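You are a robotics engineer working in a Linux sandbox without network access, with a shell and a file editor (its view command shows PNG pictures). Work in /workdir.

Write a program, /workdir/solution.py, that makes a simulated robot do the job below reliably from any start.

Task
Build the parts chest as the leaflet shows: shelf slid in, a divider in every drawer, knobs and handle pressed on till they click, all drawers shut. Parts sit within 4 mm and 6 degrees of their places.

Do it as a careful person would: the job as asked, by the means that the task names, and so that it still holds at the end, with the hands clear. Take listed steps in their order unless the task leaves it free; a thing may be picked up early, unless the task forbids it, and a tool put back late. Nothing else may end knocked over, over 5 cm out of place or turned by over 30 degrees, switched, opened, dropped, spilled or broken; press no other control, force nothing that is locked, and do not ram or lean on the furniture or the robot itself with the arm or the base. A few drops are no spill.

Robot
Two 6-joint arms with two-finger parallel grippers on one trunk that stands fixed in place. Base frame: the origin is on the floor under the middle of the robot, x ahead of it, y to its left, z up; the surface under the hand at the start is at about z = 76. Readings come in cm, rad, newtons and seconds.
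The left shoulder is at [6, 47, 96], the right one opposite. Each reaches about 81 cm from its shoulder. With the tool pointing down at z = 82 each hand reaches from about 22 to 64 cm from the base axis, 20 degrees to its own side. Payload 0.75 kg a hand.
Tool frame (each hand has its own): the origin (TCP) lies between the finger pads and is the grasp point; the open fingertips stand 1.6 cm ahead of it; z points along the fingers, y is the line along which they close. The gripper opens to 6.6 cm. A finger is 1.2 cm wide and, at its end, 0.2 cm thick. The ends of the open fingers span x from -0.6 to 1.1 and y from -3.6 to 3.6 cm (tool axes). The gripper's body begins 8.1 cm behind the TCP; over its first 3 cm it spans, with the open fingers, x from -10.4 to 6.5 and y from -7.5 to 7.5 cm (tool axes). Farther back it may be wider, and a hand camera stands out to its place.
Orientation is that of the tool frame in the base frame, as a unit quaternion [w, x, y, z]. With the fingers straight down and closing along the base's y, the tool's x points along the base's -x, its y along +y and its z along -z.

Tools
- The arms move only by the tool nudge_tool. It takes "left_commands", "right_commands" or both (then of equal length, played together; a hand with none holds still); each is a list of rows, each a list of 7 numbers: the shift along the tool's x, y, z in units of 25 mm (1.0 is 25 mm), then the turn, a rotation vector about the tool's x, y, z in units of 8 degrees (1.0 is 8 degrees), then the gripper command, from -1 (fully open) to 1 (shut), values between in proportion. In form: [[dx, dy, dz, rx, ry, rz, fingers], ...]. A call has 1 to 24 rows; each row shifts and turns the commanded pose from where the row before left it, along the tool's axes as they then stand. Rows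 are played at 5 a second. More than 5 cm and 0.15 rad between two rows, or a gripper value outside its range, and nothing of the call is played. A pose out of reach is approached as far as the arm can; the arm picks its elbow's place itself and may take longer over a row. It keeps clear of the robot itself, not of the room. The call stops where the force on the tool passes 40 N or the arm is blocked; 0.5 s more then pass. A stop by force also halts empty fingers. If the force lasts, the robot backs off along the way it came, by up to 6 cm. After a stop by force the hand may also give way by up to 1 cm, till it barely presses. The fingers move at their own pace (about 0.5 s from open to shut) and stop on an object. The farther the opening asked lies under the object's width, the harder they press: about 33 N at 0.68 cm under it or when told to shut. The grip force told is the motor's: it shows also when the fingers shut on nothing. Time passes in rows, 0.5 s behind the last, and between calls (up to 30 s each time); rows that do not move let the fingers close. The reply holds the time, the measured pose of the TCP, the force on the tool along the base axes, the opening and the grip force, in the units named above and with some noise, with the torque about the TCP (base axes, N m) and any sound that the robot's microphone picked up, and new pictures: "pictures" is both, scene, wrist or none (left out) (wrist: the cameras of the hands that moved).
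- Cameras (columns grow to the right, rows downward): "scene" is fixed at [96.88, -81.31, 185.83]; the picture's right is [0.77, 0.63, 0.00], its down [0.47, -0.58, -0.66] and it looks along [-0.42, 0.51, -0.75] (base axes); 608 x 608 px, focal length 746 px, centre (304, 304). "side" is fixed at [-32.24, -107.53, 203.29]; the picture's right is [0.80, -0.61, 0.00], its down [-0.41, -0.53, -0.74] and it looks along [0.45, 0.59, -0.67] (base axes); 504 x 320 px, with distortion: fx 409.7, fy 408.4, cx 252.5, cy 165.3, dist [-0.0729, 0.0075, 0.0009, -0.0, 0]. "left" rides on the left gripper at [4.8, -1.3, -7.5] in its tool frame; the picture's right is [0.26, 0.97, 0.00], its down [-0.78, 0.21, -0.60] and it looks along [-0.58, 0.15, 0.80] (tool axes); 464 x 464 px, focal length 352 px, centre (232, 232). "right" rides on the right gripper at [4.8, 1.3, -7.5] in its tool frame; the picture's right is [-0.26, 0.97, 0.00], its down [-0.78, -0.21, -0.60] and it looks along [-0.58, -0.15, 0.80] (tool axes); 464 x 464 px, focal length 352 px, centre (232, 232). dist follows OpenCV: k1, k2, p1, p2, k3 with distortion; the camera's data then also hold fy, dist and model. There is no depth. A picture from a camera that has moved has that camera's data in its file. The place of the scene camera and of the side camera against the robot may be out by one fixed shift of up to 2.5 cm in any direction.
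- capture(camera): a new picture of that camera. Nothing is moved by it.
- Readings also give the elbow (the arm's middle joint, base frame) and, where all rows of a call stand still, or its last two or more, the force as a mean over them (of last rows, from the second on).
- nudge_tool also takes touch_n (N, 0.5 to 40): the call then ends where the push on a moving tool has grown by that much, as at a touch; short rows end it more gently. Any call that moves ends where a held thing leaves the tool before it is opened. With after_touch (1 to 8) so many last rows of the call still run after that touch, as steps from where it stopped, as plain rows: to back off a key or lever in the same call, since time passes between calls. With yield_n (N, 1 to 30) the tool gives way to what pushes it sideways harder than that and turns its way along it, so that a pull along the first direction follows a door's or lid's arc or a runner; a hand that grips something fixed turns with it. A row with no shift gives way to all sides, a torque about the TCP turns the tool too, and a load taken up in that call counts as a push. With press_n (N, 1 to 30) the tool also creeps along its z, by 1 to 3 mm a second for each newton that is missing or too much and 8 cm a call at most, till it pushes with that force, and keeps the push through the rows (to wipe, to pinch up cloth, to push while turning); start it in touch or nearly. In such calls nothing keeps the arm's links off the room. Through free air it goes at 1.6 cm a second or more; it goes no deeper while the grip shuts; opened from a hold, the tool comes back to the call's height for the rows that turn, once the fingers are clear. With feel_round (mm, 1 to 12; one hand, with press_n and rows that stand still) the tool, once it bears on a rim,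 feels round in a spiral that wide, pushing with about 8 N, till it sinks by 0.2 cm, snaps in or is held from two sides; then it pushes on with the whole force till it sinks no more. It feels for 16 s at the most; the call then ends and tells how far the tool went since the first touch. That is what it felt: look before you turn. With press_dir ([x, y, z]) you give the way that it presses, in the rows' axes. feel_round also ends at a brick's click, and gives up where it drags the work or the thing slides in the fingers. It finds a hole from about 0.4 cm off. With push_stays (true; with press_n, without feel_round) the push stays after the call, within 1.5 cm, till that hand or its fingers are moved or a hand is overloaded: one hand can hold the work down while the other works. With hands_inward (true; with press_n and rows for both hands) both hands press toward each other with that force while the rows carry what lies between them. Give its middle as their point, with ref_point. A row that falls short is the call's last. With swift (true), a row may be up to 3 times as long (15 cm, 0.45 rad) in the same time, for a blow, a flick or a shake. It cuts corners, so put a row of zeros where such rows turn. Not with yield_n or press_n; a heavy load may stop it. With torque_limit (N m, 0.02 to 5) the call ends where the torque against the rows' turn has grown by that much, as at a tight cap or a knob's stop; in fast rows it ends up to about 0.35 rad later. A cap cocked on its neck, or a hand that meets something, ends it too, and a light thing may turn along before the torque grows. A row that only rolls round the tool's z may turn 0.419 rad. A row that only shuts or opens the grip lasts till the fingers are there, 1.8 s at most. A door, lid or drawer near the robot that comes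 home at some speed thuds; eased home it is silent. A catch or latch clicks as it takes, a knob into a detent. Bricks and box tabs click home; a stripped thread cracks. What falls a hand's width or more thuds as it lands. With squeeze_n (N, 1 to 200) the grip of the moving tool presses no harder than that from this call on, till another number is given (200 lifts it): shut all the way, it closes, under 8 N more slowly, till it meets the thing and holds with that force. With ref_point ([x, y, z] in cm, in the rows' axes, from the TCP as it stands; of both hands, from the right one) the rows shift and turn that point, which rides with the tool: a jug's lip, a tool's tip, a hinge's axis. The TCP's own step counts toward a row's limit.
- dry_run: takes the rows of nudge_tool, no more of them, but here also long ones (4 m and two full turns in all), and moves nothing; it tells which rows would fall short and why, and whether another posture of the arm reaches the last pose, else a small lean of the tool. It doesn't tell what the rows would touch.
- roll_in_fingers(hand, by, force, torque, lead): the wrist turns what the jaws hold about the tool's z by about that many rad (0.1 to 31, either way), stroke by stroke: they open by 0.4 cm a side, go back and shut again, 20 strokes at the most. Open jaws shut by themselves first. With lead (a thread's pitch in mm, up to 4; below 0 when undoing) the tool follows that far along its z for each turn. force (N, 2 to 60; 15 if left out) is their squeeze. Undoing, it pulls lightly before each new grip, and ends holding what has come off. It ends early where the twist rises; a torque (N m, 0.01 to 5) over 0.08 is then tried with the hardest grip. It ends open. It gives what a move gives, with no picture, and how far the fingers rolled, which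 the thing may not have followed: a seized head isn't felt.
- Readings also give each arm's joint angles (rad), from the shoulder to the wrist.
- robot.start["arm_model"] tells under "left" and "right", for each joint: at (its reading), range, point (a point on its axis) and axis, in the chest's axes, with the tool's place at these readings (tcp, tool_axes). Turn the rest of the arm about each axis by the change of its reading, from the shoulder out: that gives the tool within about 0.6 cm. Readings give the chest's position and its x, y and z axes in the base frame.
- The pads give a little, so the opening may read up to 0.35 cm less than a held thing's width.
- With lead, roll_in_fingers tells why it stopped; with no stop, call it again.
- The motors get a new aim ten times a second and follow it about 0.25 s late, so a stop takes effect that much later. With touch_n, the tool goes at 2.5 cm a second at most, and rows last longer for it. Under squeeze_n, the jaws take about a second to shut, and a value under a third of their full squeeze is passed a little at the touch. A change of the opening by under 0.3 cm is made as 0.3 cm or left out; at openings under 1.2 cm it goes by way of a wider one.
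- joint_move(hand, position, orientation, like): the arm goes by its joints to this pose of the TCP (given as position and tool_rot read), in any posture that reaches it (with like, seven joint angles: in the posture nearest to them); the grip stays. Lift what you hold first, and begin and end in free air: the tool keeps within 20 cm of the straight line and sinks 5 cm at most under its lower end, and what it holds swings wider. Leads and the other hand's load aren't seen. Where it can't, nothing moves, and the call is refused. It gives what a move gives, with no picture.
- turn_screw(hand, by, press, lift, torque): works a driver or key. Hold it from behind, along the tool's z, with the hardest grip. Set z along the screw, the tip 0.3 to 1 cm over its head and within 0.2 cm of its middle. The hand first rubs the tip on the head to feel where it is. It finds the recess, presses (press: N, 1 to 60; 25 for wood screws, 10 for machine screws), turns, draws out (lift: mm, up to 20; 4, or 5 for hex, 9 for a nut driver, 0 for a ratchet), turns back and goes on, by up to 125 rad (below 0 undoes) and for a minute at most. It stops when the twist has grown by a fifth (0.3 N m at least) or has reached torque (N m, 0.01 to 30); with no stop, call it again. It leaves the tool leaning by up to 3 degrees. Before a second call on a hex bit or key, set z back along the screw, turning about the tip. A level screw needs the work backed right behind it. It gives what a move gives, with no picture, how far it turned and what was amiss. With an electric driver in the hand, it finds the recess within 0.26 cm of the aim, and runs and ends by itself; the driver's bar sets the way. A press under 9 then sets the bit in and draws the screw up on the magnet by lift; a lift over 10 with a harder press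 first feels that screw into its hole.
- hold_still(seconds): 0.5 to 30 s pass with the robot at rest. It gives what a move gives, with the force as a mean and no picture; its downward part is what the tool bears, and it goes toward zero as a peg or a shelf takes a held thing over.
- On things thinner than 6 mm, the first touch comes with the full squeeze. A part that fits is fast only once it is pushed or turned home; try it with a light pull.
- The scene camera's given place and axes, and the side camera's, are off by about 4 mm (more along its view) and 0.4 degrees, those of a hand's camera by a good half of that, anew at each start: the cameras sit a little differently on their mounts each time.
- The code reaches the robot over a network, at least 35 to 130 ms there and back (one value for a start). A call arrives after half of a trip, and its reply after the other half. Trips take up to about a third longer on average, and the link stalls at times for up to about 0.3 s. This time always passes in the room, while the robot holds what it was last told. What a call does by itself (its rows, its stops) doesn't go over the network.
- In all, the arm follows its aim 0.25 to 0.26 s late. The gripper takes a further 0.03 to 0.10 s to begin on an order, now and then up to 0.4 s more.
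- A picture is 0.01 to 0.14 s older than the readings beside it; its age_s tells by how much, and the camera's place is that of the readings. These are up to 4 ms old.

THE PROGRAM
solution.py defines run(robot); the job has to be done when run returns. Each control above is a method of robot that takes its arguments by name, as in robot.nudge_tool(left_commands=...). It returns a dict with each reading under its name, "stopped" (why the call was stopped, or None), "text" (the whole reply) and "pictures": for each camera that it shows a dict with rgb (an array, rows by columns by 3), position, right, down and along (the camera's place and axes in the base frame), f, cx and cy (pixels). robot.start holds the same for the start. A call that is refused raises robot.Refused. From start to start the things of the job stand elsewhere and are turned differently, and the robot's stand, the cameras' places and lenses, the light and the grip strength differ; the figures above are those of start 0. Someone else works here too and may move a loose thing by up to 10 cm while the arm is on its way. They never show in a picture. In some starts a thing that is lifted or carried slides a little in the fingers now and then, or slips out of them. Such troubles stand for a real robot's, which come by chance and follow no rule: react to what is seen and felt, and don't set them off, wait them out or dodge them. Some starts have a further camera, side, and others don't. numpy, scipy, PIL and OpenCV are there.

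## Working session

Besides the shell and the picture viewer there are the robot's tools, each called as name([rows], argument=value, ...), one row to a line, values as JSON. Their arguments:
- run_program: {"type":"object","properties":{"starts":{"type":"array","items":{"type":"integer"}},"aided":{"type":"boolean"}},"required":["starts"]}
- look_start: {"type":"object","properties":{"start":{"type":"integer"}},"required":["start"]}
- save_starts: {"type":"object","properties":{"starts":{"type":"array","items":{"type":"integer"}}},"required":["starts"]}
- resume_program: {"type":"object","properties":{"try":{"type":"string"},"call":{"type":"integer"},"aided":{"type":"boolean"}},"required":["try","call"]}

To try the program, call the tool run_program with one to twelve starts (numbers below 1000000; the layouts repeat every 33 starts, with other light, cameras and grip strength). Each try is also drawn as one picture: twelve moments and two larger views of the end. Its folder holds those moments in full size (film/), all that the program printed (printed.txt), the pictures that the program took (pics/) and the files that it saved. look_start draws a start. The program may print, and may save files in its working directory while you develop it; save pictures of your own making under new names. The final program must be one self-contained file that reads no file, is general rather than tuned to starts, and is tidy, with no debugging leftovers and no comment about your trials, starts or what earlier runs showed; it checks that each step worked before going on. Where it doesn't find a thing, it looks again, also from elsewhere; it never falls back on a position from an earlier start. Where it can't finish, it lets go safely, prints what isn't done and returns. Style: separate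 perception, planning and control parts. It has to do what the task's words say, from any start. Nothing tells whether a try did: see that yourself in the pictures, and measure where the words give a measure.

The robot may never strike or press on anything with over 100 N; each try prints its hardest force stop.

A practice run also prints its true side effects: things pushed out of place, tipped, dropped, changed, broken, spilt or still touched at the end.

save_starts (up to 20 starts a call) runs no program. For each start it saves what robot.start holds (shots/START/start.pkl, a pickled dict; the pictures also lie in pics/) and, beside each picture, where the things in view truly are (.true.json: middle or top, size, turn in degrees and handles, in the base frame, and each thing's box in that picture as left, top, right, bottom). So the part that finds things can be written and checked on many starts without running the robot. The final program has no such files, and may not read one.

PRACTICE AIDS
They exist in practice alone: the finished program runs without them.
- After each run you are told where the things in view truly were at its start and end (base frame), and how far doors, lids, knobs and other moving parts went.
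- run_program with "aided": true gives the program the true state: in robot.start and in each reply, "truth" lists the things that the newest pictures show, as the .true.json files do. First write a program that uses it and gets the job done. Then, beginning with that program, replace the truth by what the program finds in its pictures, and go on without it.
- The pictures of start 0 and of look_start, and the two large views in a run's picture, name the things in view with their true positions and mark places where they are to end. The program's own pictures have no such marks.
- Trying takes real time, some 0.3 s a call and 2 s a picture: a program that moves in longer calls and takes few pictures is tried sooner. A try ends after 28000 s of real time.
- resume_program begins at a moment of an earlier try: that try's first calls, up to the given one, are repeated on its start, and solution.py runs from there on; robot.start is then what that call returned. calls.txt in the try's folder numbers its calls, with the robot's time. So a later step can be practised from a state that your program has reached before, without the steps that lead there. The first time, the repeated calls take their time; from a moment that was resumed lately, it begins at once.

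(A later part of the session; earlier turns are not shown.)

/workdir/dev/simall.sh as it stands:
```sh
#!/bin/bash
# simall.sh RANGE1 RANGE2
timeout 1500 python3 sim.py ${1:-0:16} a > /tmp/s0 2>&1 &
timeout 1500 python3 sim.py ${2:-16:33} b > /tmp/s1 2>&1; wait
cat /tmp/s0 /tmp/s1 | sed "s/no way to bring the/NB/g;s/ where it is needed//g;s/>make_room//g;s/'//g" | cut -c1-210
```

```bash
cd /workdir/dev; cat src/58* src/70*
```

```text
# ---------------------------------------------------------------------------
# Planning: where things have to stand for each step, and which hand takes them how
# ---------------------------------------------------------------------------

STORE_Y, WATCHED_Y = 17.0, -15.0
# How the case may creep over the bench while the drawers are pushed in
CREEPS = [pose(2.5 * X, rot_z(yaw * DEG)) for yaw in (-7, 3)]
WAYS_IN = {SHELF: X, DRAWER: X, DIVIDER: -Z, HANDLE: -Z}


def finite_ways(arm, grips, costs):
    return [(arm, grip, cost) for grip, cost in zip(grips, costs) if cost < np.inf]


def push_poses(part, push):
    """Tool poses on a part's target: to look at the part from, to start pushing at and to end at."""
    short = distance(part.frame, part.seat)
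    start, end = (shifted(part.seat @ push.approach, -WAYS_IN[part.shape] * back) for back in (short + 0.6, -0.3))
    return hovering(shifted(start, -WAYS_IN[part.shape] * 1.2)), start, end


def push_costs(ways, part, relief, targets):
    """The cost of pushing a part home: a row for each frame of its target and a column for each way (arm, push)."""
    return np.stack([station_costs(arm, relief, targets, push_poses(part, push), 1.0)
                     + push.price(arm) for arm, push in ways], 1)


class Stations:
    """The costs of the places at which the steps may be done, and the ways (arm, grip, cost of going on) to do them.

    The right arm fits the shelf, the dividers and the knobs; the left one holds the drawers and slides them in.
    """

    def __init__(self, world, left, right):
        self.world, self.left, self.right = world, left, right
        self.reaches = {}

    def hindered(self, relief, cases, margin):
        """For each frame of the case, the number of other parts from which it alone keeps the hands."""
        counts = np.zeros(len(cases))
        for thing in [thing for thing in relief.things if thing.shape in PARTS]:
            key = thing, thing.frame.tobytes()
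            if key not in self.reaches:
                bare = Relief(self.world, *[other for other in self.world.things if other.shape in PARTS])
                self.reaches[key] = reaching_points((self.left, self.right), bare, thing)
            if self.reaches[key]:
                counts += in_the_way(cases, self.reaches[key], margin)
        return counts

    @property
    def handle_grips(self):
        return BAR_GRIPS if any(handle.frame[2, 2] > 0.5 for handle in self.world.all(HANDLE)) else LEG_GRIPS

    def case_for_handle(self, relief, frames):
        arms = (self.left, self.right)
        setting = np.min([handle_costs(arm, relief, frames, grip) for arm in arms for grip in self.handle_grips], (0, 2))
        pushing = np.min([arm.strain(frames @ shifted(HANDLE_SEAT @ push.approach, 4 * Z)) + push.cost
                          for arm in arms for push in PUSHES[HANDLE] if push.yaw == 0], axis=0)
        return 0.7 * setting + 0.3 * pushing

    def filling_costs(self, relief, frames):
        costs = 1.5 * np.max([slide_costs(self.left, relief, frames, DRAWER, [bay], DRAWER_GRIPS[5:6])[:, 0]
                              for bay in BAYS[:3:2]], axis=0)
        good = np.flatnonzero(costs < np.inf)
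        costs[good] += self.case_for_handle(relief, frames[good])
        costs[good[~relief.clears(frames[good], CASE.underside, 0.2, -1.0)]] = np.inf
        return costs

    def case_for_drawers(self, relief, frames):
        """Once filled the case stays, so all parts have to be within reach, and the handle has to be set on there."""
        costs = self.filling_costs(relief, frames)
        good = np.flatnonzero(costs < np.inf)
        cases = frames[good]
        costs[good] += np.sum([np.clip(self.filling_costs(relief, cases @ creep) - costs[good], 0, 20) / 3
                               for creep in CREEPS], axis=0)
        for handle in self.world.all(HANDLE):
            costs[good] += 12 * ramp(np.linalg.norm(cases[:, :2, 3] - handle.frame[:2, 3], axis=1), 19, 13)
        costs[good] += np.where(self.hindered(relief, cases, 0.4) > 0, np.inf, 5 * self.hindered(relief, cases, 1.3))
        return costs

    def case_for_shelf(self, relief, frames):
        """The left hand has to be able to look into the case's front."""
        costs = 1.5 * slide_costs(self.right, relief, frames, SHELF, [SHELF_SEAT], SHELF_GRIPS[3:5]).max(1)
        costs[(frames[:, 1, 3] < WATCHED_Y) | (frames[:, 1, 0] > 0.6)] = np.inf
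        good = np.flatnonzero(costs < np.inf)
        costs[good] += np.minimum(self.case_for_drawers(relief, frames[good]), MOVE_PRICE)
        costs[good] += 1.5 * MOVE_PRICE * np.sqrt(self.hindered(relief, frames[good], 1.0))
        return costs

    def shelf_ways(self, relief, case):
        costs = slide_costs(self.right, relief, case.frame[None], SHELF, twins(SHELF_SEAT), SHELF_GRIPS)[0]
        return finite_ways(self.right, SHELF_GRIPS, costs)

    def dividing_costs(self, ways, relief, drawers):
        costs = np.stack([divider_costs(arm, relief, drawers, grip).min(1) + cost for arm, grip, cost in ways], 1)
        return np.where(drawers[:, 1:2, 3] > WATCHED_Y, costs, np.inf)

    def stored(self, ways):
        return lambda relief, frames: readiness(ways, relief, frames) + 2 * MOVE_PRICE * (frames[:, 1, 3] < STORE_Y)

    @property
    def holding_ways(self):
        """A drawer that gets its knob is held at its back, best with the camera looking at its front."""
        return [(self.left, grip, 10.0 * (grip.yaw == 0)) for grip in DRAWER_GRIPS
                if grip.tips[0] > 2 and grip.tips[2] < 2 and grip.pitch in (-20, 42)]

    @property
    def knob_ways(self):
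        return [(self.right, grip, (grip.pitch - 22) / 6) for grip in KNOB_GRIPS if grip.yaw == 0 and grip.pitch >= 20]

    @property
    def sliding_ways(self):
        return [(self.left, grip, 0.0) for grip in DRAWER_GRIPS[5:7]]

    def bay_ways(self, relief, case, bay):
        costs = slide_costs(self.left, relief, case.frame[None], DRAWER, [bay], SLIDING_GRIPS)[0]
        return finite_ways(self.left, SLIDING_GRIPS, costs)

    def handle_ways(self, relief, case):
        grips = LEG_GRIPS + BAR_GRIPS * (self.handle_grips is BAR_GRIPS)
        return [way for arm in (self.left, self.right) for way in finite_ways(
            arm, grips, [handle_costs(arm, relief, case.frame[None], grip).min() for grip in grips])]

    def readiest(self, things, worth):
        """The thing that stands best for a step, or else the one that is easiest to move."""
        def rank(thing):
            moving = 2 * MOVE_PRICE + taking_cost((self.left, self.right), self.world, thing) + thing.frame[1, 3] / 20
            return min(worth(Relief(self.world, thing), thing.frame[None])[0], moving) + 3 * thing.setbacks
        return min(things, key=rank)
# ---------------------------------------------------------------------------
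# Control: looking for things, taking them and putting them down
# ---------------------------------------------------------------------------

# TCP x, distance to the hand's own side, z; then yaw, pitch and lean toward the middle, in degrees
TOUR = [((36, 3, 101), (5, 0, 0)), ((44, 8, 101), (55, 5, 0)), ((50, 12, 98), (-70, -10, 22)),
        ((50, 12, 102), (35, 14, 0)), ((33, 18, 102), (10, -16, 0)), ((51, 22, 103), (25, 0, 0)),
        ((45, 30, 94), (120, -12, -25)), ((33, 33, 102), (10, -18, 0)), ((43, 42, 103), (15, 10, 0)),
        ((42, 60, 99), (85, -8, -12)), ((35, 54, 102), (0, -10, 6)), ((43, 40, 95), (-80, -5, 12))]
PARKED = ((30, 38, 104), (15, 0, 0))
MOST_SLIDE = 1.3


class Moved(Failure):
    """A thing is found to stand otherwise than the plan supposed."""


def stop_pose(hand, stop):
    (x, y, z), (yaw, pitch, lean) = stop
    sign = hand.arm.sign
    return pose((x, sign * y, z), tool_axes(-sign * yaw * DEG, pitch * DEG, -sign * lean * DEG))


class Worker:
    """The robot with what it knows of the bench."""

    def __init__(self, rig):
        self.rig, self.world = rig, World()
        self.right, self.left = self.hands = rig.hands["right"], rig.hands["left"]

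    @property
    def held(self):
        return [hand.held for hand in self.hands if hand.held]

    @property
    def free_hands(self):
        return [hand for hand in self.hands if not hand.held]

    @property
    def free_arms(self):
        return [hand.arm for hand in self.free_hands]

    def other(self, hand):
        return self.left if hand is self.right else self.right

    def relief(self, *without):
        return Relief(self.world, *self.held, *without)

    def go(self, hand, goal, opening=None, **options):
        """Moves a hand through free air, clear of the things and of the other hand, and opens it on the way."""
        rising, crossing, landing = plan_path(hand.arm, self.relief(), self.other(hand).body, hand.tool, goal,
                                              [hand.opening] + [opening] * bool(opening), hand.held, hand.hold)
        hand.refuge = None
        if rising:
            hand.follow(rising)
        if opening:
            hand.set_opening(opening)
        if landing:
            hand.follow(crossing)
            hand.steer(crossing[-1][-1], 0.3, 1, turn=2 * DEG)
        reply = hand.follow(landing or crossing, **options)
        hand.refuge = goal
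        return reply

    def park(self, hand):
        if distance(hand.tool, stop_pose(hand, PARKED)) > 5:
            self.go(hand, stop_pose(hand, PARKED))

    def travel(self, hand, goal, opening=None, **options):
        if not self.other(hand).held:
            with contextlib.suppress(NoWay):
                self.park(self.other(hand))
        return self.go(hand, goal, opening, **options)

    def travel_and_look(self, hand, goal, opening=None):
        return self.rig.views(self.travel(hand, goal, opening, rest=1, pictures="wrist"))[0]

    def tour(self):
        """Pictures of the bench from high above it, taken by the hands that are free."""
        views = []
        for hand in self.free_hands:
            hand.set_opening(FULL_OPENING)
            hand.refuge = None
        for stops in zip(TOUR, TOUR[6:] + TOUR[:6]):
            paths = {hand: [swing(hand.arm, hand.tool, stop_pose(hand, stop))]
                     for hand, stop in zip(self.hands, stops) if not hand.held}
            views += self.rig.views(self.rig.follow(paths, rest=2, pictures="wrist"))
        keep("tour", views)
        return views

    def peeks(self, places):
        """Pictures of some places on the bench from low down, from each hand that can get them."""
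        views, sights = [], np.c_[places, np.full(len(places), TABLE_Z + KNOB_RADIUS)]
        for hand in self.free_hands:
            with contextlib.suppress(NoWay):
                parked = body_balls(self.other(hand).arm, stop_pose(self.other(hand), PARKED), FULL_OPENING)
                goal = plan_watch(hand.arm, self.relief(), Solids(self.world.placed()),
                                  [self.other(hand).body if self.other(hand).held else parked], sights, [-Z])
                views.append(self.travel_and_look(hand, goal))
        keep("peek", views)
        return views

    def survey(self):
        """Takes stock of the bench; where parts are lacking it looks again from elsewhere."""
        world, views = self.world, self.tour()
        if world.edge is None:
            gap, count = calibrate({hand.side: hand.arm for hand in self.hands}, views)
            log("calibration", gap, count)
            if gap > 0.25 or count < 100:
                raise Failure("the hands' pictures of the bench do not agree")
            for hand in self.hands:
                hand.arm.bench_colour = bench_colour([view for view in views if view.arm is hand.arm])
        take_stock(world, views, self.held)
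        places = [thing.frame[None, :2, 3] for thing in world.lost] + [world.blind[::20]] * bool(len(world.blind))
        more = [view for spot in places for view in self.peeks(spot)]
        if more:
            take_stock(world, views + more, self.held)
        for hand in self.free_hands:
            self.park(hand)

    def blockers(self, view, *without):
        """What may hide things in a picture, but for the fingers of the hand that took it."""
        return ([entry for entry in self.world.placed(*without) if entry[0] in (CASE, DRAWER, SHELF, DIVIDER, KNOB)]
                + [(hand_shape(round(hand.opening, 1)), hand.tool) for hand in self.hands if hand.arm is not view.arm])

    def measure(self, thing, view):
        """The frame of a thing on the bench as one camera sees it; what is known of its place follows."""
        frame = fit_standing(thing, view, self.blockers(view, thing))
        if frame is None:
            self.world.lose(thing)
            raise Failure(f"the {thing.shape.name} is not where it was")
        thing.frame = frame if thing.askew or thing.shape is SHELF else along_bench(thing.frame, frame)
        return frame

    def measure_hold(self, hand, view):
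        """Finds the thing between the fingers anew, and tells whether it shows there.

        The case only swivels, and rights itself as it is set down.
        """
        thing = hand.held
        if thing.shape is CASE:
            return True
        frame = fit_held(thing, view.tool @ hand.hold, view, self.blockers(view, thing))
        if frame is not None:
            thing.frame, hand.hold = frame, inverse(view.tool) @ frame
        return frame is not None

    def check_hold(self, hand, view):
        """A drawer that has slid to the very fingertips has to be put down and taken again."""
        seen = self.measure_hold(hand, view)
        if hand.held.shape is DRAWER and not (seen and distance(inverse(hand.hold), hand.grip.pose) < MOST_SLIDE):
            raise Failure("the drawer has slid in the fingers")

    def close_on(self, hand, thing, grip):
        hand.grip, planned = grip, thing.frame
        over, up = clearing_height(thing, grip), planned[:3, 2] if grip in WALL_GRIPS else Z
        view = self.travel_and_look(hand, hovering(planned @ grip.approach, over + 1.7, up), grip.opening)
        for last in (False, True):
            seen = self.measure(thing, view)
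            change = difference(planned, seen)
            if np.linalg.norm(change[:3]) > 1.2 or np.linalg.norm(change[3:]) > 12 * DEG:
                hand.move(hand.refuge)
                hand.grip = None
                raise Moved(f"the {thing.shape.name} has moved")
            goal = seen @ grip.approach
            hand.steer(hovering(goal, over, up), 0.15, 3)
            view = None if last else hand.look()
        hand.steer(goal, 0.15, 3, step=1.0)
        log("at grip", dd(goal, hand.tool))
        hand.open_to(0)
        log("closed", hand.opening)
        if not hand.feels_thing():
            raise Failure(f"the fingers missed the {thing.shape.name}")
        off = difference(inverse(hand.tool) @ seen, inverse(grip.approach))
        hand.held, hand.hold = thing, nudged(inverse(grip.pose), -off * (1, 0, 1, 0, 1, 0))

    def take(self, hand, thing, grip):
        log("TAKE", thing.shape.name, hand.side, grip.tips, grip.yaw, grip.pitch, grip.lean, desc(thing.frame))
        self.close_on(hand, thing, grip)
        for part in thing.parts(SHELF) + thing.parts(DRAWER):
            part.home, part.shaken = False, (part.shaken or part.home) and not thing.parts(DRAWER)
        before, after = (apply(frame, thing.underside)[:, 2].min() for frame in (thing.frame, hand.tool @ hand.hold))
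        hand.refuge = hand.origin = hand.arm.within_reach(shifted(hand.tool, Z * (1.9 + max(0.0, before - after))))
        hand.steer(hand.origin, 0.4, 3, step=1.0, turn=2.5 * DEG)
        self.check_hold(hand, hand.look())

    def put(self, hand, frame):
        thing = hand.held
        log("PUT", thing.shape.name, desc(frame))
        above = hand.arm.within_reach(shifted(setting_down(frame[None], hand.hold, hand.grip.opening)[0], Z * 1.6))
        try:
            self.measure_hold(hand, self.travel_and_look(hand, above))
        except NoWay:
            self.world.shunned.append(frame)
            raise
        goal = setting_down(frame[None], hand.hold, hand.grip.opening)[0]
        hand.move(shifted(goal, Z * 0.4), 1.0)
        hand.bear([shifted(goal, -Z * (0.5 if thing.shape is CASE else 0.1))], 0.5)
        thing.frame = along_bench(frame, hand.tool @ hand.hold)
        hand.refuge = hand.arm.within_reach(hovering(hand.tool, clearing_height(thing, hand.grip) + 1.7))
        hand.release()
        self.measure(thing, hand.move_and_look(hand.refuge))

    def put_down(self, hand, worth=None):
        for _ in range(5):
            spot = plan_put(hand.arm, self.world, hand.held, hand.hold, hand.grip.opening, worth)
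            with contextlib.suppress(NoWay):
                return self.put(hand, spot)
        raise NoWay(f"no clear path to put down the {hand.held.shape.name}")

    def carry(self, thing, arm, grip, spot):
        self.take(self.rig.hands[arm.side], thing, grip)
        self.put(self.rig.hands[arm.side], spot)
        thing.setbacks = min(thing.setbacks, 1)

    def make_room(self, thing, plan, *spared):
        """Moves a neighbour that hinders a plan for a thing."""
        others = [other for other in self.world.things if movable(other) and other not in (thing, *spared, *self.held)]
        other, worth = plan_room(self.free_arms, self.world, thing, others, plan)
        log("MAKE ROOM for", thing.shape.name, other.shape.name)
        self.shift(other, worth, thing, *spared)

    def make_room_at(self, thing, worth):
        """Moves a neighbour for whose sake nothing can be done with a thing where it stands."""
        def plan(world):
            if worth(Relief(world, thing), thing.frame[None])[0] == np.inf:
                raise NoWay(f"no room at the {thing.shape.name}")
        self.make_room(thing, plan)

    def open_up(self, thing, worth):
        """If nothing can be done with a thing where it stands, moves a neighbour or, failing that, the thing."""
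        for _ in range(4):
            if worth(self.relief(thing), thing.frame[None])[0] < np.inf:
                return
            try:
                self.make_room_at(thing, worth)
            except NoWay:
                self.shift(thing, worth)

    def shift(self, thing, worth, *spared):
        """Moves a thing, in as many moves as that takes, to a place where worth is low."""
        def plan(world):
            return plan_move(self.free_arms, world, thing, worth)

        for _ in range(12):
            try:
                move = plan(self.world)
            except NoWay:
                if len(spared) > 1:
                    raise
                self.make_room(thing, plan, *spared)
                continue
            if move is None:
                return
            clearing = thing.shape is CASE and plan_clearing(self.free_arms, self.world, thing, move[2])
            if clearing:
                log("MAKE WAY", clearing[0].shape.name)
                self.shift(*clearing, thing)
                continue
            with contextlib.suppress(Moved):
                self.carry(thing, *move)
        raise Failure(f"the {thing.shape.name} does not get where it is needed")

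    def best_way(self, thing, ways):
        """The hand and the grip of the best of the ways (arm, grip, cost of going on) to take a thing."""
        costs = way_costs(ways, self.relief(thing), thing.frame[None])[0]
        if costs.min() == np.inf:
            raise NoWay(f"no way to take the {thing.shape.name}")
        arm, grip, _ = ways[costs.argmin()]
        return self.rig.hands[arm.side], grip

    def fetch(self, thing, ways):
        """Takes a thing in one of the ways, after moving it if need be; returns the hand."""
        if not ways:
            raise NoWay(f"no way to fit the {thing.shape.name}")
        for _ in range(3):
            self.shift(thing, functools.partial(readiness, ways))
            hand, grip = self.best_way(thing, ways)
            with contextlib.suppress(Moved):
                self.take(hand, thing, grip)
                return hand
        raise Failure(f"the {thing.shape.name} keeps moving")

    def press(self, hands, way, point, forces, twist=0.0):
        """Pushes harder and harder until it clicks, and tells if it did. A second hand backs the work.

        If that does not do it, a twist under the load may free a pin that binds.
        """
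        clicks = self.rig.clicks

        def push(force):
            reply = self.rig.play({hand: hand.rows_to_push(sign * force * way, point) for hand, sign in zip(hands, (1, -1))})
            log("PUSH", force, hands[0].tool[:3, 3], hands[0].force, extras(reply))
            return reply["stopped"]

        for force in forces:
            if push(force) or self.rig.clicks > clicks:
                break
        else:
            if twist:
                self.rig.play({hands[0]: hands[0].rows_to_twist(twist * way, point)})
                log("PUSH twist", self.rig.clicks > clicks)
        push(0)
        return self.rig.clicks > clicks

    def back_out(self, hand):
        """Brings a hand into free air after a failure; if it has no thing any more, that is lost."""
        if hand.grip:
            hand.arm.setbacks[hand.grip] += 1
            if hand.held and not hand.feels_thing():
                hand.held.frame = hand.tool @ hand.hold
                self.world.lose(hand.held)
            if hand.held not in self.world.things:
                hand.release()
        hand.push = np.zeros(6)
        with contextlib.suppress(Failure):
            hand.move(hand.arm.within_reach(shifted(hand.tool, 2 * Z)) if hand.refuge is None else hand.refuge)

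    def regroup(self):
        """Frees the hands and looks the bench over. A divider would not stand, so it stays in the hand."""
        for hand in self.hands:
            self.back_out(hand)
        for hand in self.hands:
            if hand.held and hand.held.shape is DIVIDER:
                self.travel(hand, hand.arm.within_reach(shifted(hand.origin, 2.5 * Z)))
            elif hand.held:
                self.put_down(hand)
        for hand in self.free_hands:
            self.withdraw(hand)
        self.survey()

    def withdraw(self, hand):
        """Parks a hand, by way of a place straight above if no path is found."""
        try:
            self.park(hand)
        except NoWay:
            hand.move(hand.arm.within_reach(shifted(hand.tool, 6 * Z)))
            self.park(hand)

    def let_go(self):
        """Puts down whatever the hands hold and takes them out of the way."""
        for hand in self.hands:
            with contextlib.suppress(Failure):
                self.back_out(hand)
                if hand.held:
                    self.put_down(hand)
            with contextlib.suppress(Failure):
                if hand.held:
                    self.rig.play({hand: hand.rows_along([straight(hand.tool, shifted(hand.tool, -12 * Z), 0.5)])}, touch_n=6)
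                    hand.release()
                self.withdraw(hand)
```

```bash
cd /workdir/dev; cat sim.py; cat src/50*; cat src/57*
```

```text
"""ideal kinematic run of the job's planning on cached worlds: sim.py RANGE [picname]"""
from t_plan import *
import traceback
LOG=[]; RNG=np.random.default_rng(int(os.environ.get("SEED",0)))
G=lib.__dict__
G.update(log=lambda *a:LOG.append(' '.join(map(str,a))),print=lambda *a:None)
class FakeRobot:
    def __init__(s,n): s.start=start_of(n)
class FakeRig(Rig):
    calls=0
    def play(s,rows,pictures='none',**o):
        s.calls+=1
        for h in rows:
            h.motors=h.aim-h.push-h.lead; h.opening=max((1-h.fingers)/2*6.6,h.grip.width if h.grip and h.fingers>.9 else 0)
            if h.push.any() and abs(h.push*STIFFNESS).max()>600: s.clicks+=1
        return dict(stopped=None,pictures={},text='')
    def views(s,r): return [None]
    def look(s,*h): return [None]
class Fake(Builder):
    def survey(s):
        for h in s.free_hands: h.move(stop_pose(h,PARKED)); h.refuge=None
        if len(s.world.blind) and s.world.all(CASE)[0].parts(SHELF):
            k=Thing(KNOB); k.frame=pose((*s.world.blind.mean(0),76.8)); s.world.things.append(k); s.world.blind=np.zeros((0,2))
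    def measure(s,t,v):
        t.frame=nudged(t.frame,RNG.normal(size=6)*(.12,.12,0,0,0,.008)); return t.frame
    def measure_hold(s,hand,view):
        if hand.held.shape is CASE: return True
        hand.hold=shifted(hand.hold,RNG.normal(size=3)*(.15,0,.1)); hand.held.frame=hand.tool@hand.hold; return True
    def blockers(s,*a): return []
def sight(s,spread):
    s.follow_target(); s.part.frame=s.hand.tool@s.hand.hold; return []
Docking.sight=sight
G['fit_seated']=lambda part,*a:distance(part.frame,part.seat)-.01
_pp=plan_path
def pp(arm,relief,other,start,goal,openings,thing=None,hold=None):
    opening=max(openings); load=thing and apply(hold,thing.underside)
    try:
        r=_pp(arm,relief,other,start,goal,openings,thing,hold)
        if thing and thing.shape is CASE:
            T=np.vstack(sum(r,[])); P=apply_each(T,load); over=relief.under(P,0.2).max()
            U=relief.under(P,0.2); gapm=np.where(U>0,P[...,2]-76-U,99); ii=np.unravel_index(gapm.argmin(),gapm.shape); LOG.append(f'LIFT {P[...,2].min(1).max()-76:.1f} over {over:.1f} n{len(T)} mingap {gapm.min():.1f} at {ii} {P[ii].round(1)} legs {[len(x) for x in r]}'); over=over*(gapm.min()<2.5); CUR.append(f'{P[...,2].min(1).max()-76:.0f}'+('!' if over else ''))
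        if thing and thing.shape in (DRAWER,SHELF,KNOB,HANDLE,DIVIDER):
            T=np.vstack(sum(r,[])); P=apply_each(T,load); h=P[...,2].min(1)-76; c=(T@hold)[:,0,3]-EDGE[0]
            ends=max(apply(F,load)[:,2].min()-76 for F in (start,goal))
            CARRY.append((thing.shape.name,h.max(),ends,c.min(),len(T))); LOG.append(f'CARRY {thing.shape.name} {h.max():.1f} ends {ends:.1f} edge {c.min():.1f} n{len(T)} {start[:3,3].round(0)} {goal[:3,3].round(0)}')
        return r
    except NoWay:
        def info(T):
            c=[m for m in (1.4,.6,0,-.5) if relief.clears_hand(T[None],opening,max(m,0),m)[0] and (load is None or relief.clears(T[None],load,max(m,0),floor=min(m,.8))[0])]
            return f'p{T[:3,3].round(0)} z{T[:3,2].round(1)} q{arm.solve(T).round(1)} clear{c[:1]} gap{gap_between(body_balls(arm,T,opening),other):.0f}'
        LOG.append(f'NOPATH {arm.side} load{load is not None} o{opening:.1f}\nNOPATH  '+info(start)+'\nNOPATH  '+info(goal))
        raise
G['plan_path']=pp; CUR=[0]; CARRY=[]; EDGE=[0]
def run(d):
    LOG.clear(); CUR.clear(); n=int(d.split('start')[-1]); w,arms=world_of(d)
    rig=FakeRig(FakeRobot(n)); CARRY.clear(); EDGE[0]=w.edge
    for k,h in rig.hands.items(): h.arm.set_calibration(arms[k].calibration)
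    b=Fake(rig); b.world=b.stations.world=w; t=time.process_time()
    try: b.build(); res=f'left {len(b.undone())}' if b.undone() else 'ok'
    except Exception as e: res=f'{type(e).__name__} {e} @'+where(); LOG.append(traceback.format_exc())
    takes=[l.split()[1] for l in LOG if l.startswith('TAKE')]
    F=collections.Counter(l[8:] for l in LOG if l.startswith('FAILURE'))
    sys.stdout.write(f"{n} {' '.join(k[:3]+str(takes.count(k)) for k in dict.fromkeys(takes))} {time.process_time()-t:.0f}s {rig.calls} {res} room{sum(l.startswith('MAKE R') for l in LOG)} way{sum(l.startswith('MAKE W') for l in LOG)} lifts {','.join(CUR)} H{[int(sum(a<c[1]<=b for c in CARRY if c[0]=='drawer')) for a,b in ((0,4),(4,6),(6,8),(8,11),(11,99))]} E{[int(sum(c[3]<e for c in CARRY)) for e in (0,2)]} {'{nowatch}' if sum(l.startswith('WATCH') for l in LOG)<8 else ''} {dict(F) or ''}\n"); sys.stdout.flush()
    open(f'/workdir/v/sim{n}.txt','w').write('\n'.join(LOG)); pickle.dump([(s.name,F) for s,F in w.placed()],open(f'/workdir/v/simw{n}.pkl','wb'))
    return w
if __name__=='__main__':
    ns=list(eval('np.r_['+sys.argv[1]+']')); ws=[run(d) for d in dirs(ns)]
    cv2.imwrite(f'../v/{sys.argv[2] if len(sys.argv)>2 else "a"}.png',mont([rimg(w) for w in ws],4,ns))
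# ---------------------------------------------------------------------------
# Planning: what is in the way
# ---------------------------------------------------------------------------


class Relief:
    """The height of all that stands on the bench, on a grid. A standing handle topples easily and gets more room."""

    CELL, CORNER, SIZE = 0.2, np.array([26.0, -80.0]), (310, 780)

    def __init__(self, world, *without):
        self.edge, self.things = world.edge, [thing for thing in world.things if thing not in without]
        self.heights = np.maximum(self.patches(world.clutter, 60, 15), self.patches(world.blind, 2 * KNOB_RADIUS, 3))
        slabs = []
        for shape, frame in world.placed(*without):
            boxes = zip(shape.centres, shape.halves)
            if shape is LEAFLET:
                boxes = [((4, 0, z), (4, 21, 1)) for z in range(1, 31, 2)]
            elif shape is DRAWER:
                boxes = [(shape.middle, shape.high - shape.middle)]
            elif shape is HANDLE and frame[2, 2] > 0.5:
                boxes = [(shape.middle, shape.high - shape.middle + (1.0, 1.0, 0.3))]
            for centre, half in boxes:
                corners = apply(frame, centre + half * np.array(list(itertools.product((-1, 1), repeat=3))))
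                slabs.append((corners[:, 2].max() - TABLE_Z, corners[:, :2]))
        standing = np.zeros_like(self.heights)
        for height, outline in sorted(slabs, key=lambda slab: slab[0]):
            cells = np.round((outline - self.CORNER) / self.CELL * 16).astype(np.int32)
            cv2.fillConvexPoly(standing, cv2.convexHull(cells), float(height), shift=4)
        self.heights = np.maximum(self.heights, standing)
        self.widened = {}

    def patches(self, places, height, size):
        heights = np.zeros(self.SIZE[::-1], np.float32)
        heights[tuple(self.cells(places)[::-1])] = height
        return cv2.dilate(heights, np.ones((size, size), np.uint8))

    def cells(self, points):
        return [np.clip((points[..., axis] - self.CORNER[axis]) / self.CELL + 0.5, 0, self.SIZE[axis] - 1)
                .astype(np.int32) for axis in (0, 1)]

    def under(self, points, reach):
        """The greatest height within a level distance of each point."""
        radius = round(reach / self.CELL)
        if radius not in self.widened:
            disc = cv2.getStructuringElement(cv2.MORPH_ELLIPSE, (2 * radius + 1,) * 2)
            self.widened[radius] = cv2.dilate(self.heights, disc)
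        columns, rows = self.cells(points)
        return self.widened[radius][rows, columns]

    def rise(self, frames, points, margin, radius=0.0, floor=0.0, droop=0.0):
        """How far each frame has to be raised for balls round these of its points to keep a margin from the things.

        Above things they keep droop more; from the bare bench they need only keep the distance floor.
        """
        points = apply_each(frames, points)
        heights = self.under(points, margin + radius)
        return TABLE_Z + radius + np.max(np.where(heights > 0, heights + margin + droop, floor) - points[..., 2], axis=1)

    def hand_rise(self, tools, opening, margin, floor=0.0):
        return np.maximum(self.rise(tools, finger_points(round(opening, 1)), margin, floor=floor),
                          self.rise(tools, BALLS, 0.3 + margin, BALL_RADIUS, 0.5))

    def clears(self, frames, points, margin, floor=0.0):
        return self.rise(frames, points, margin, floor=floor) <= 0

    def clears_hand(self, tools, opening, margin, floor=0.0):
        return self.hand_rise(tools, opening, margin, floor) <= 0

    def crowding(self, tools, opening):
        """A cost for the hand's nearness to things, infinite where it would touch them."""
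        costs = np.where(self.clears_hand(tools, opening, 0.0), 4.0, np.inf)
        for margin, cost in ((0.4, 1.2), (1.0, 0.0)):
            fits = np.flatnonzero(costs < np.inf)
            costs[fits[self.clears_hand(tools[fits], opening, margin)]] = cost
        return costs
# ---------------------------------------------------------------------------
# Planning: where the parts belong and how the hands get them there
# ---------------------------------------------------------------------------

SHELF_SEAT = pose((0.05, 0, CASE_LEDGE))
DIVIDER_SEAT = pose(GROOVE)
KNOB_SEAT = pose(HOLE)
BAYS = [pose((0, y, z + 0.06)) for z in (CASE_FLOOR, CASE_LEDGE + SHELF_PLATE) for y in (-BAY_PITCH, 0, BAY_PITCH)]
HANDLE_SEAT = pose((0, 0, SOCKET_TOP))
MOUTH_GAP = 1.0

# The ways of a part's back into the case's mouth. Below the shelf a drawer has to duck under the ledges.
SHELF_ENTRY, UPPER_ENTRY = [(-0.35, 0, 0.4), (0.9, 0, 0.4)], [(-0.15, 0, 0.31), (0.85, 0, 0.33)]
LOWER_ENTRY = [(-0.35, 0.07, 0.3), (0.3, 0.09, 0.3), (0.45, 0.07, -0.18), (1.1, 0.04, -0.08)]


def twins(seat):
    """The seats of a part that is the same either way round."""
    return [seat, turned(seat)]


def shortfall(tool, opening):
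    """How far a tool pose, given in the case's frame, has to be drawn back to stay before the case's front."""
    fingers, balls = apply(tool, finger_points(round(opening, 1))), apply(tool, BALLS) + BALL_RADIUS * (X - Z)
    points = np.vstack([fingers[fingers[:, 2] < CASE_TOP + 1], balls[balls[:, 2] < SOCKET_TOP]])
    return max(0.0, np.max(points[:, 0], initial=-np.inf) - CASE_FRONT + 0.4)


def mouth_depth(shape, seat):
    """How far a part slides from where its back meets the case's front to its seat."""
    return seat[0, 3] + shape.high[0] - CASE_FRONT


def slide_stations(shape, seat, grip):
    """Tool poses in the case's frame at which a part starts to slide in and at which it is let go."""
    tool = seat @ grip.pose
    short = shortfall(tool, grip.opening)
    if seat[0, 3] - short < CASE_FRONT + 1.0:
        return []
    return [shifted(tool, -X * back) for back in (mouth_depth(shape, seat) + MOUTH_GAP, short)]


def station_costs(arm, relief, targets, stations, opening):
    """For each frame of the target, the cost of working at the most awkward of some tool poses on it."""
    if not stations:
        return np.full(len(targets), np.inf)
    costs = np.max([arm.strain(targets @ station) for station in stations], axis=0)
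    reached = np.flatnonzero(costs < np.inf)
    costs[reached] += np.max([relief.crowding(targets[reached] @ station, opening) for station in stations], axis=0)
    return costs


def slide_costs(arm, relief, cases, shape, seats, grips):
    """The cost of sliding a part into the case: a row for each frame of the case and a column for each grip."""
    costs = np.stack([np.min([station_costs(arm, relief, cases, slide_stations(shape, seat, grip), grip.opening)
                              for seat in seats], axis=0) for grip in grips], 1)
    reached = np.flatnonzero(costs.min(1) < np.inf)
    waiting = shifted(seats[0], -X * (mouth_depth(shape, seats[0]) + 2 * MOUTH_GAP) + 0.9 * Z)
    load = np.vstack([shape.underside] + [apply(KNOB_SEAT, KNOB.underside)] * (shape is DRAWER))
    level = flat_poses(flat_state(cases[reached]))
    costs[reached[~relief.clears(level @ waiting, load, 0.8)]] = np.inf
    return costs


def handle_costs(arm, relief, cases, grip):
    """The cost of setting the handle on cases at these frames: a column for each way round."""
    return np.stack([station_costs(arm, relief, cases, [shifted(seat @ grip.pose, Z * z) for z in (0.3, 3)], grip.opening)
                     for seat in twins(HANDLE_SEAT)], 1)


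def divider_costs(arm, relief, drawers, grip):
    """The cost of setting a divider into drawers at these frames: a column for each way round."""
    seated = [drawers @ seat @ grip.pose for seat in twins(DIVIDER_SEAT)]
    return np.stack([np.maximum(pose_costs(arm, relief, tools, grip.opening), arm.strain(shifted(tools, Z * (DRAWER_TOP + 2))))
                     + relief.crowding(hovering(tools), FULL_OPENING) / 2 for tools in seated], 1)


def plan_watch(arm, relief, blockers, bodies, sights, bearings):
    """A pose from which an open hand's camera sees most of some points, best along one of the bearings.

    blockers are the solids that may hide them, bodies the balls of the other arm that it has to keep off.
    """
    middle = sights.mean(0)
    options = list(itertools.product(np.arange(-180, 180, 15) * DEG, (-10, 5, 20, 35), (0, -25, 25), (17, 21, 26, 32)))
    tools = np.array([pose(axes=tool_axes(yaw, pitch * DEG, lean * DEG)) for yaw, pitch, lean, _ in options])
    reach = np.array([option[3] for option in options])
    rays = (tools @ arm.mount)[:, :3, :3] @ unit([0, -0.12, 1])
    eyes = middle - rays * reach[:, None]
    tools[:, :3, 3] = eyes - tools[:, :3, :3] @ arm.mount[:3, 3]
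    costs = arm.strain(tools) + reach / 4 + 6 * (1 - np.max(rays @ np.transpose(bearings), axis=1))
    costs[~relief.clears_hand(tools, FULL_OPENING, 1.6, 1.6)] = np.inf
    best = (np.inf, None)
    for index in np.argsort(costs):
        if costs[index] >= best[0]:
            break
        gap = min(gap_between(body_balls(arm, tools[index], FULL_OPENING), body) for body in bodies)
        if gap > 4:
            best = min(best, (costs[index] + 12 * blockers.hide(eyes[index], sights).mean(), index))
    if best[1] is None:
        raise NoWay(f"the {arm.side} hand finds no place to watch from")
    return tools[best[1]]


def meeting_rolls(drawer_tool, knob_tool):
    """The rolls of the knob at which the two hands pass each other, with a cost for each.

    The tools' poses are given in the frames of the parts that they hold.
    """
    holder = body_balls(None, drawer_tool, 5.1)
    gaps = {roll: gap_between(holder, body_balls(None, KNOB_SEAT @ pose(axes=rot_x(roll * DEG)) @ knob_tool, 3.2))
            for roll in (-60, -45, -30, 30, 45, 60)}
    return [(roll, abs(roll) / 25 + max(0.0, 4.0 - gap)) for roll, gap in gaps.items() if gap > 2.0]


def plan_meeting(holder, presser, relief, edge, drawer_tool, knob_tool):
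    """Where in the air two hands best press a knob on: the drawer's frame and the knob's seat."""
    level = np.array([flat_pose(x, y, yaw * DEG, TABLE_Z + height) for x in edge + np.array([4, 7, 10, 13])
                      for y in (0, 8, 16) for yaw in range(60, 121, 15) for height in (4.5, 6.5, 9, 13)])
    best = (np.inf, None, None)
    for (roll, cost), share in itertools.product(meeting_rolls(drawer_tool, knob_tool), (0, 0.5)):
        frames = level @ pose(axes=rot_x(-share * roll * DEG))
        seat = KNOB_SEAT @ pose(axes=rot_x(roll * DEG))
        totals = (cost + share + (frames[:, 2, 3] - TABLE_Z) / 3 + 3 * ramp(frames[:, 0, 3], edge + 9, edge + 4)
                  + station_costs(holder, relief, frames, [drawer_tool, shifted(drawer_tool, -3 * X)], FULL_OPENING)
                  + station_costs(presser, relief, frames, [shifted(seat @ knob_tool, X * x) for x in (-4, 3)], 3.2))
        totals[~relief.clears(frames, DRAWER.underside, 1.2, 1.2)] = np.inf
        best = min(best, (totals.min(), frames[totals.argmin()], seat), key=lambda entry: entry[0])
    if best[0] == np.inf:
        raise NoWay("no room for the hands to meet")
    return best[1:]
```

```bash
cd /workdir/dev; python3 build.py devtail.py e11.py; cat build.py e11.py; (./simall.sh 0:16 16:33 > /tmp/simall.txt 2>&1 &) ; sleep 240; cat /tmp/s0 /tmp/s1 | cut -c1-220
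```

```text
import glob,sys
def source():
    return '\n\n'.join(open(f).read() for f in sorted(glob.glob('/workdir/dev/src/*.py')))
if __name__=='__main__':
    s=source()
    for t in sys.argv[1:]: s+='\n\n'+open('/workdir/dev/'+t).read()
    open('/workdir/solution.py','w').write(s)
    compile(s,'solution.py','exec')
def experiment(rig):
    b = Builder(rig)
    try: b.build(); b.let_go()
    finally:
        pickle.dump([(s.name, F) for s, F in b.world.placed()], open('end.pkl', 'wb'))
        n = open('log.txt').read().count('FAILURE')
        print(len(CALLS), 'calls', n, 'failures; left', len(b.undone()))
0 cas2 she1 dra38 div6 kno7 han2 84s 898 ok room5 way0 lifts 2,2 H[8, 12, 12, 2, 10] E[0, 0]  
1 she1 dra26 div6 kno9 cas1 han1 46s 746 ok room1 way0 lifts 2 H[7, 1, 24, 0, 0] E[0, 0]  
2 she1 dra24 div6 kno10 cas2 han1 49s 765 ok room1 way0 lifts 2,2 H[3, 2, 25, 0, 0] E[0, 1]  
16 cas2 she2 kno9 dra24 div6 han1 63s 762 ok room1 way0 lifts 2,2 H[0, 15, 13, 0, 2] E[0, 0]  
17 kno11 cas4 she1 dra26 div6 han1 58s 819 ok room3 way1 lifts 2,4,2,2 H[8, 1, 22, 0, 1] E[0, 1]  
```

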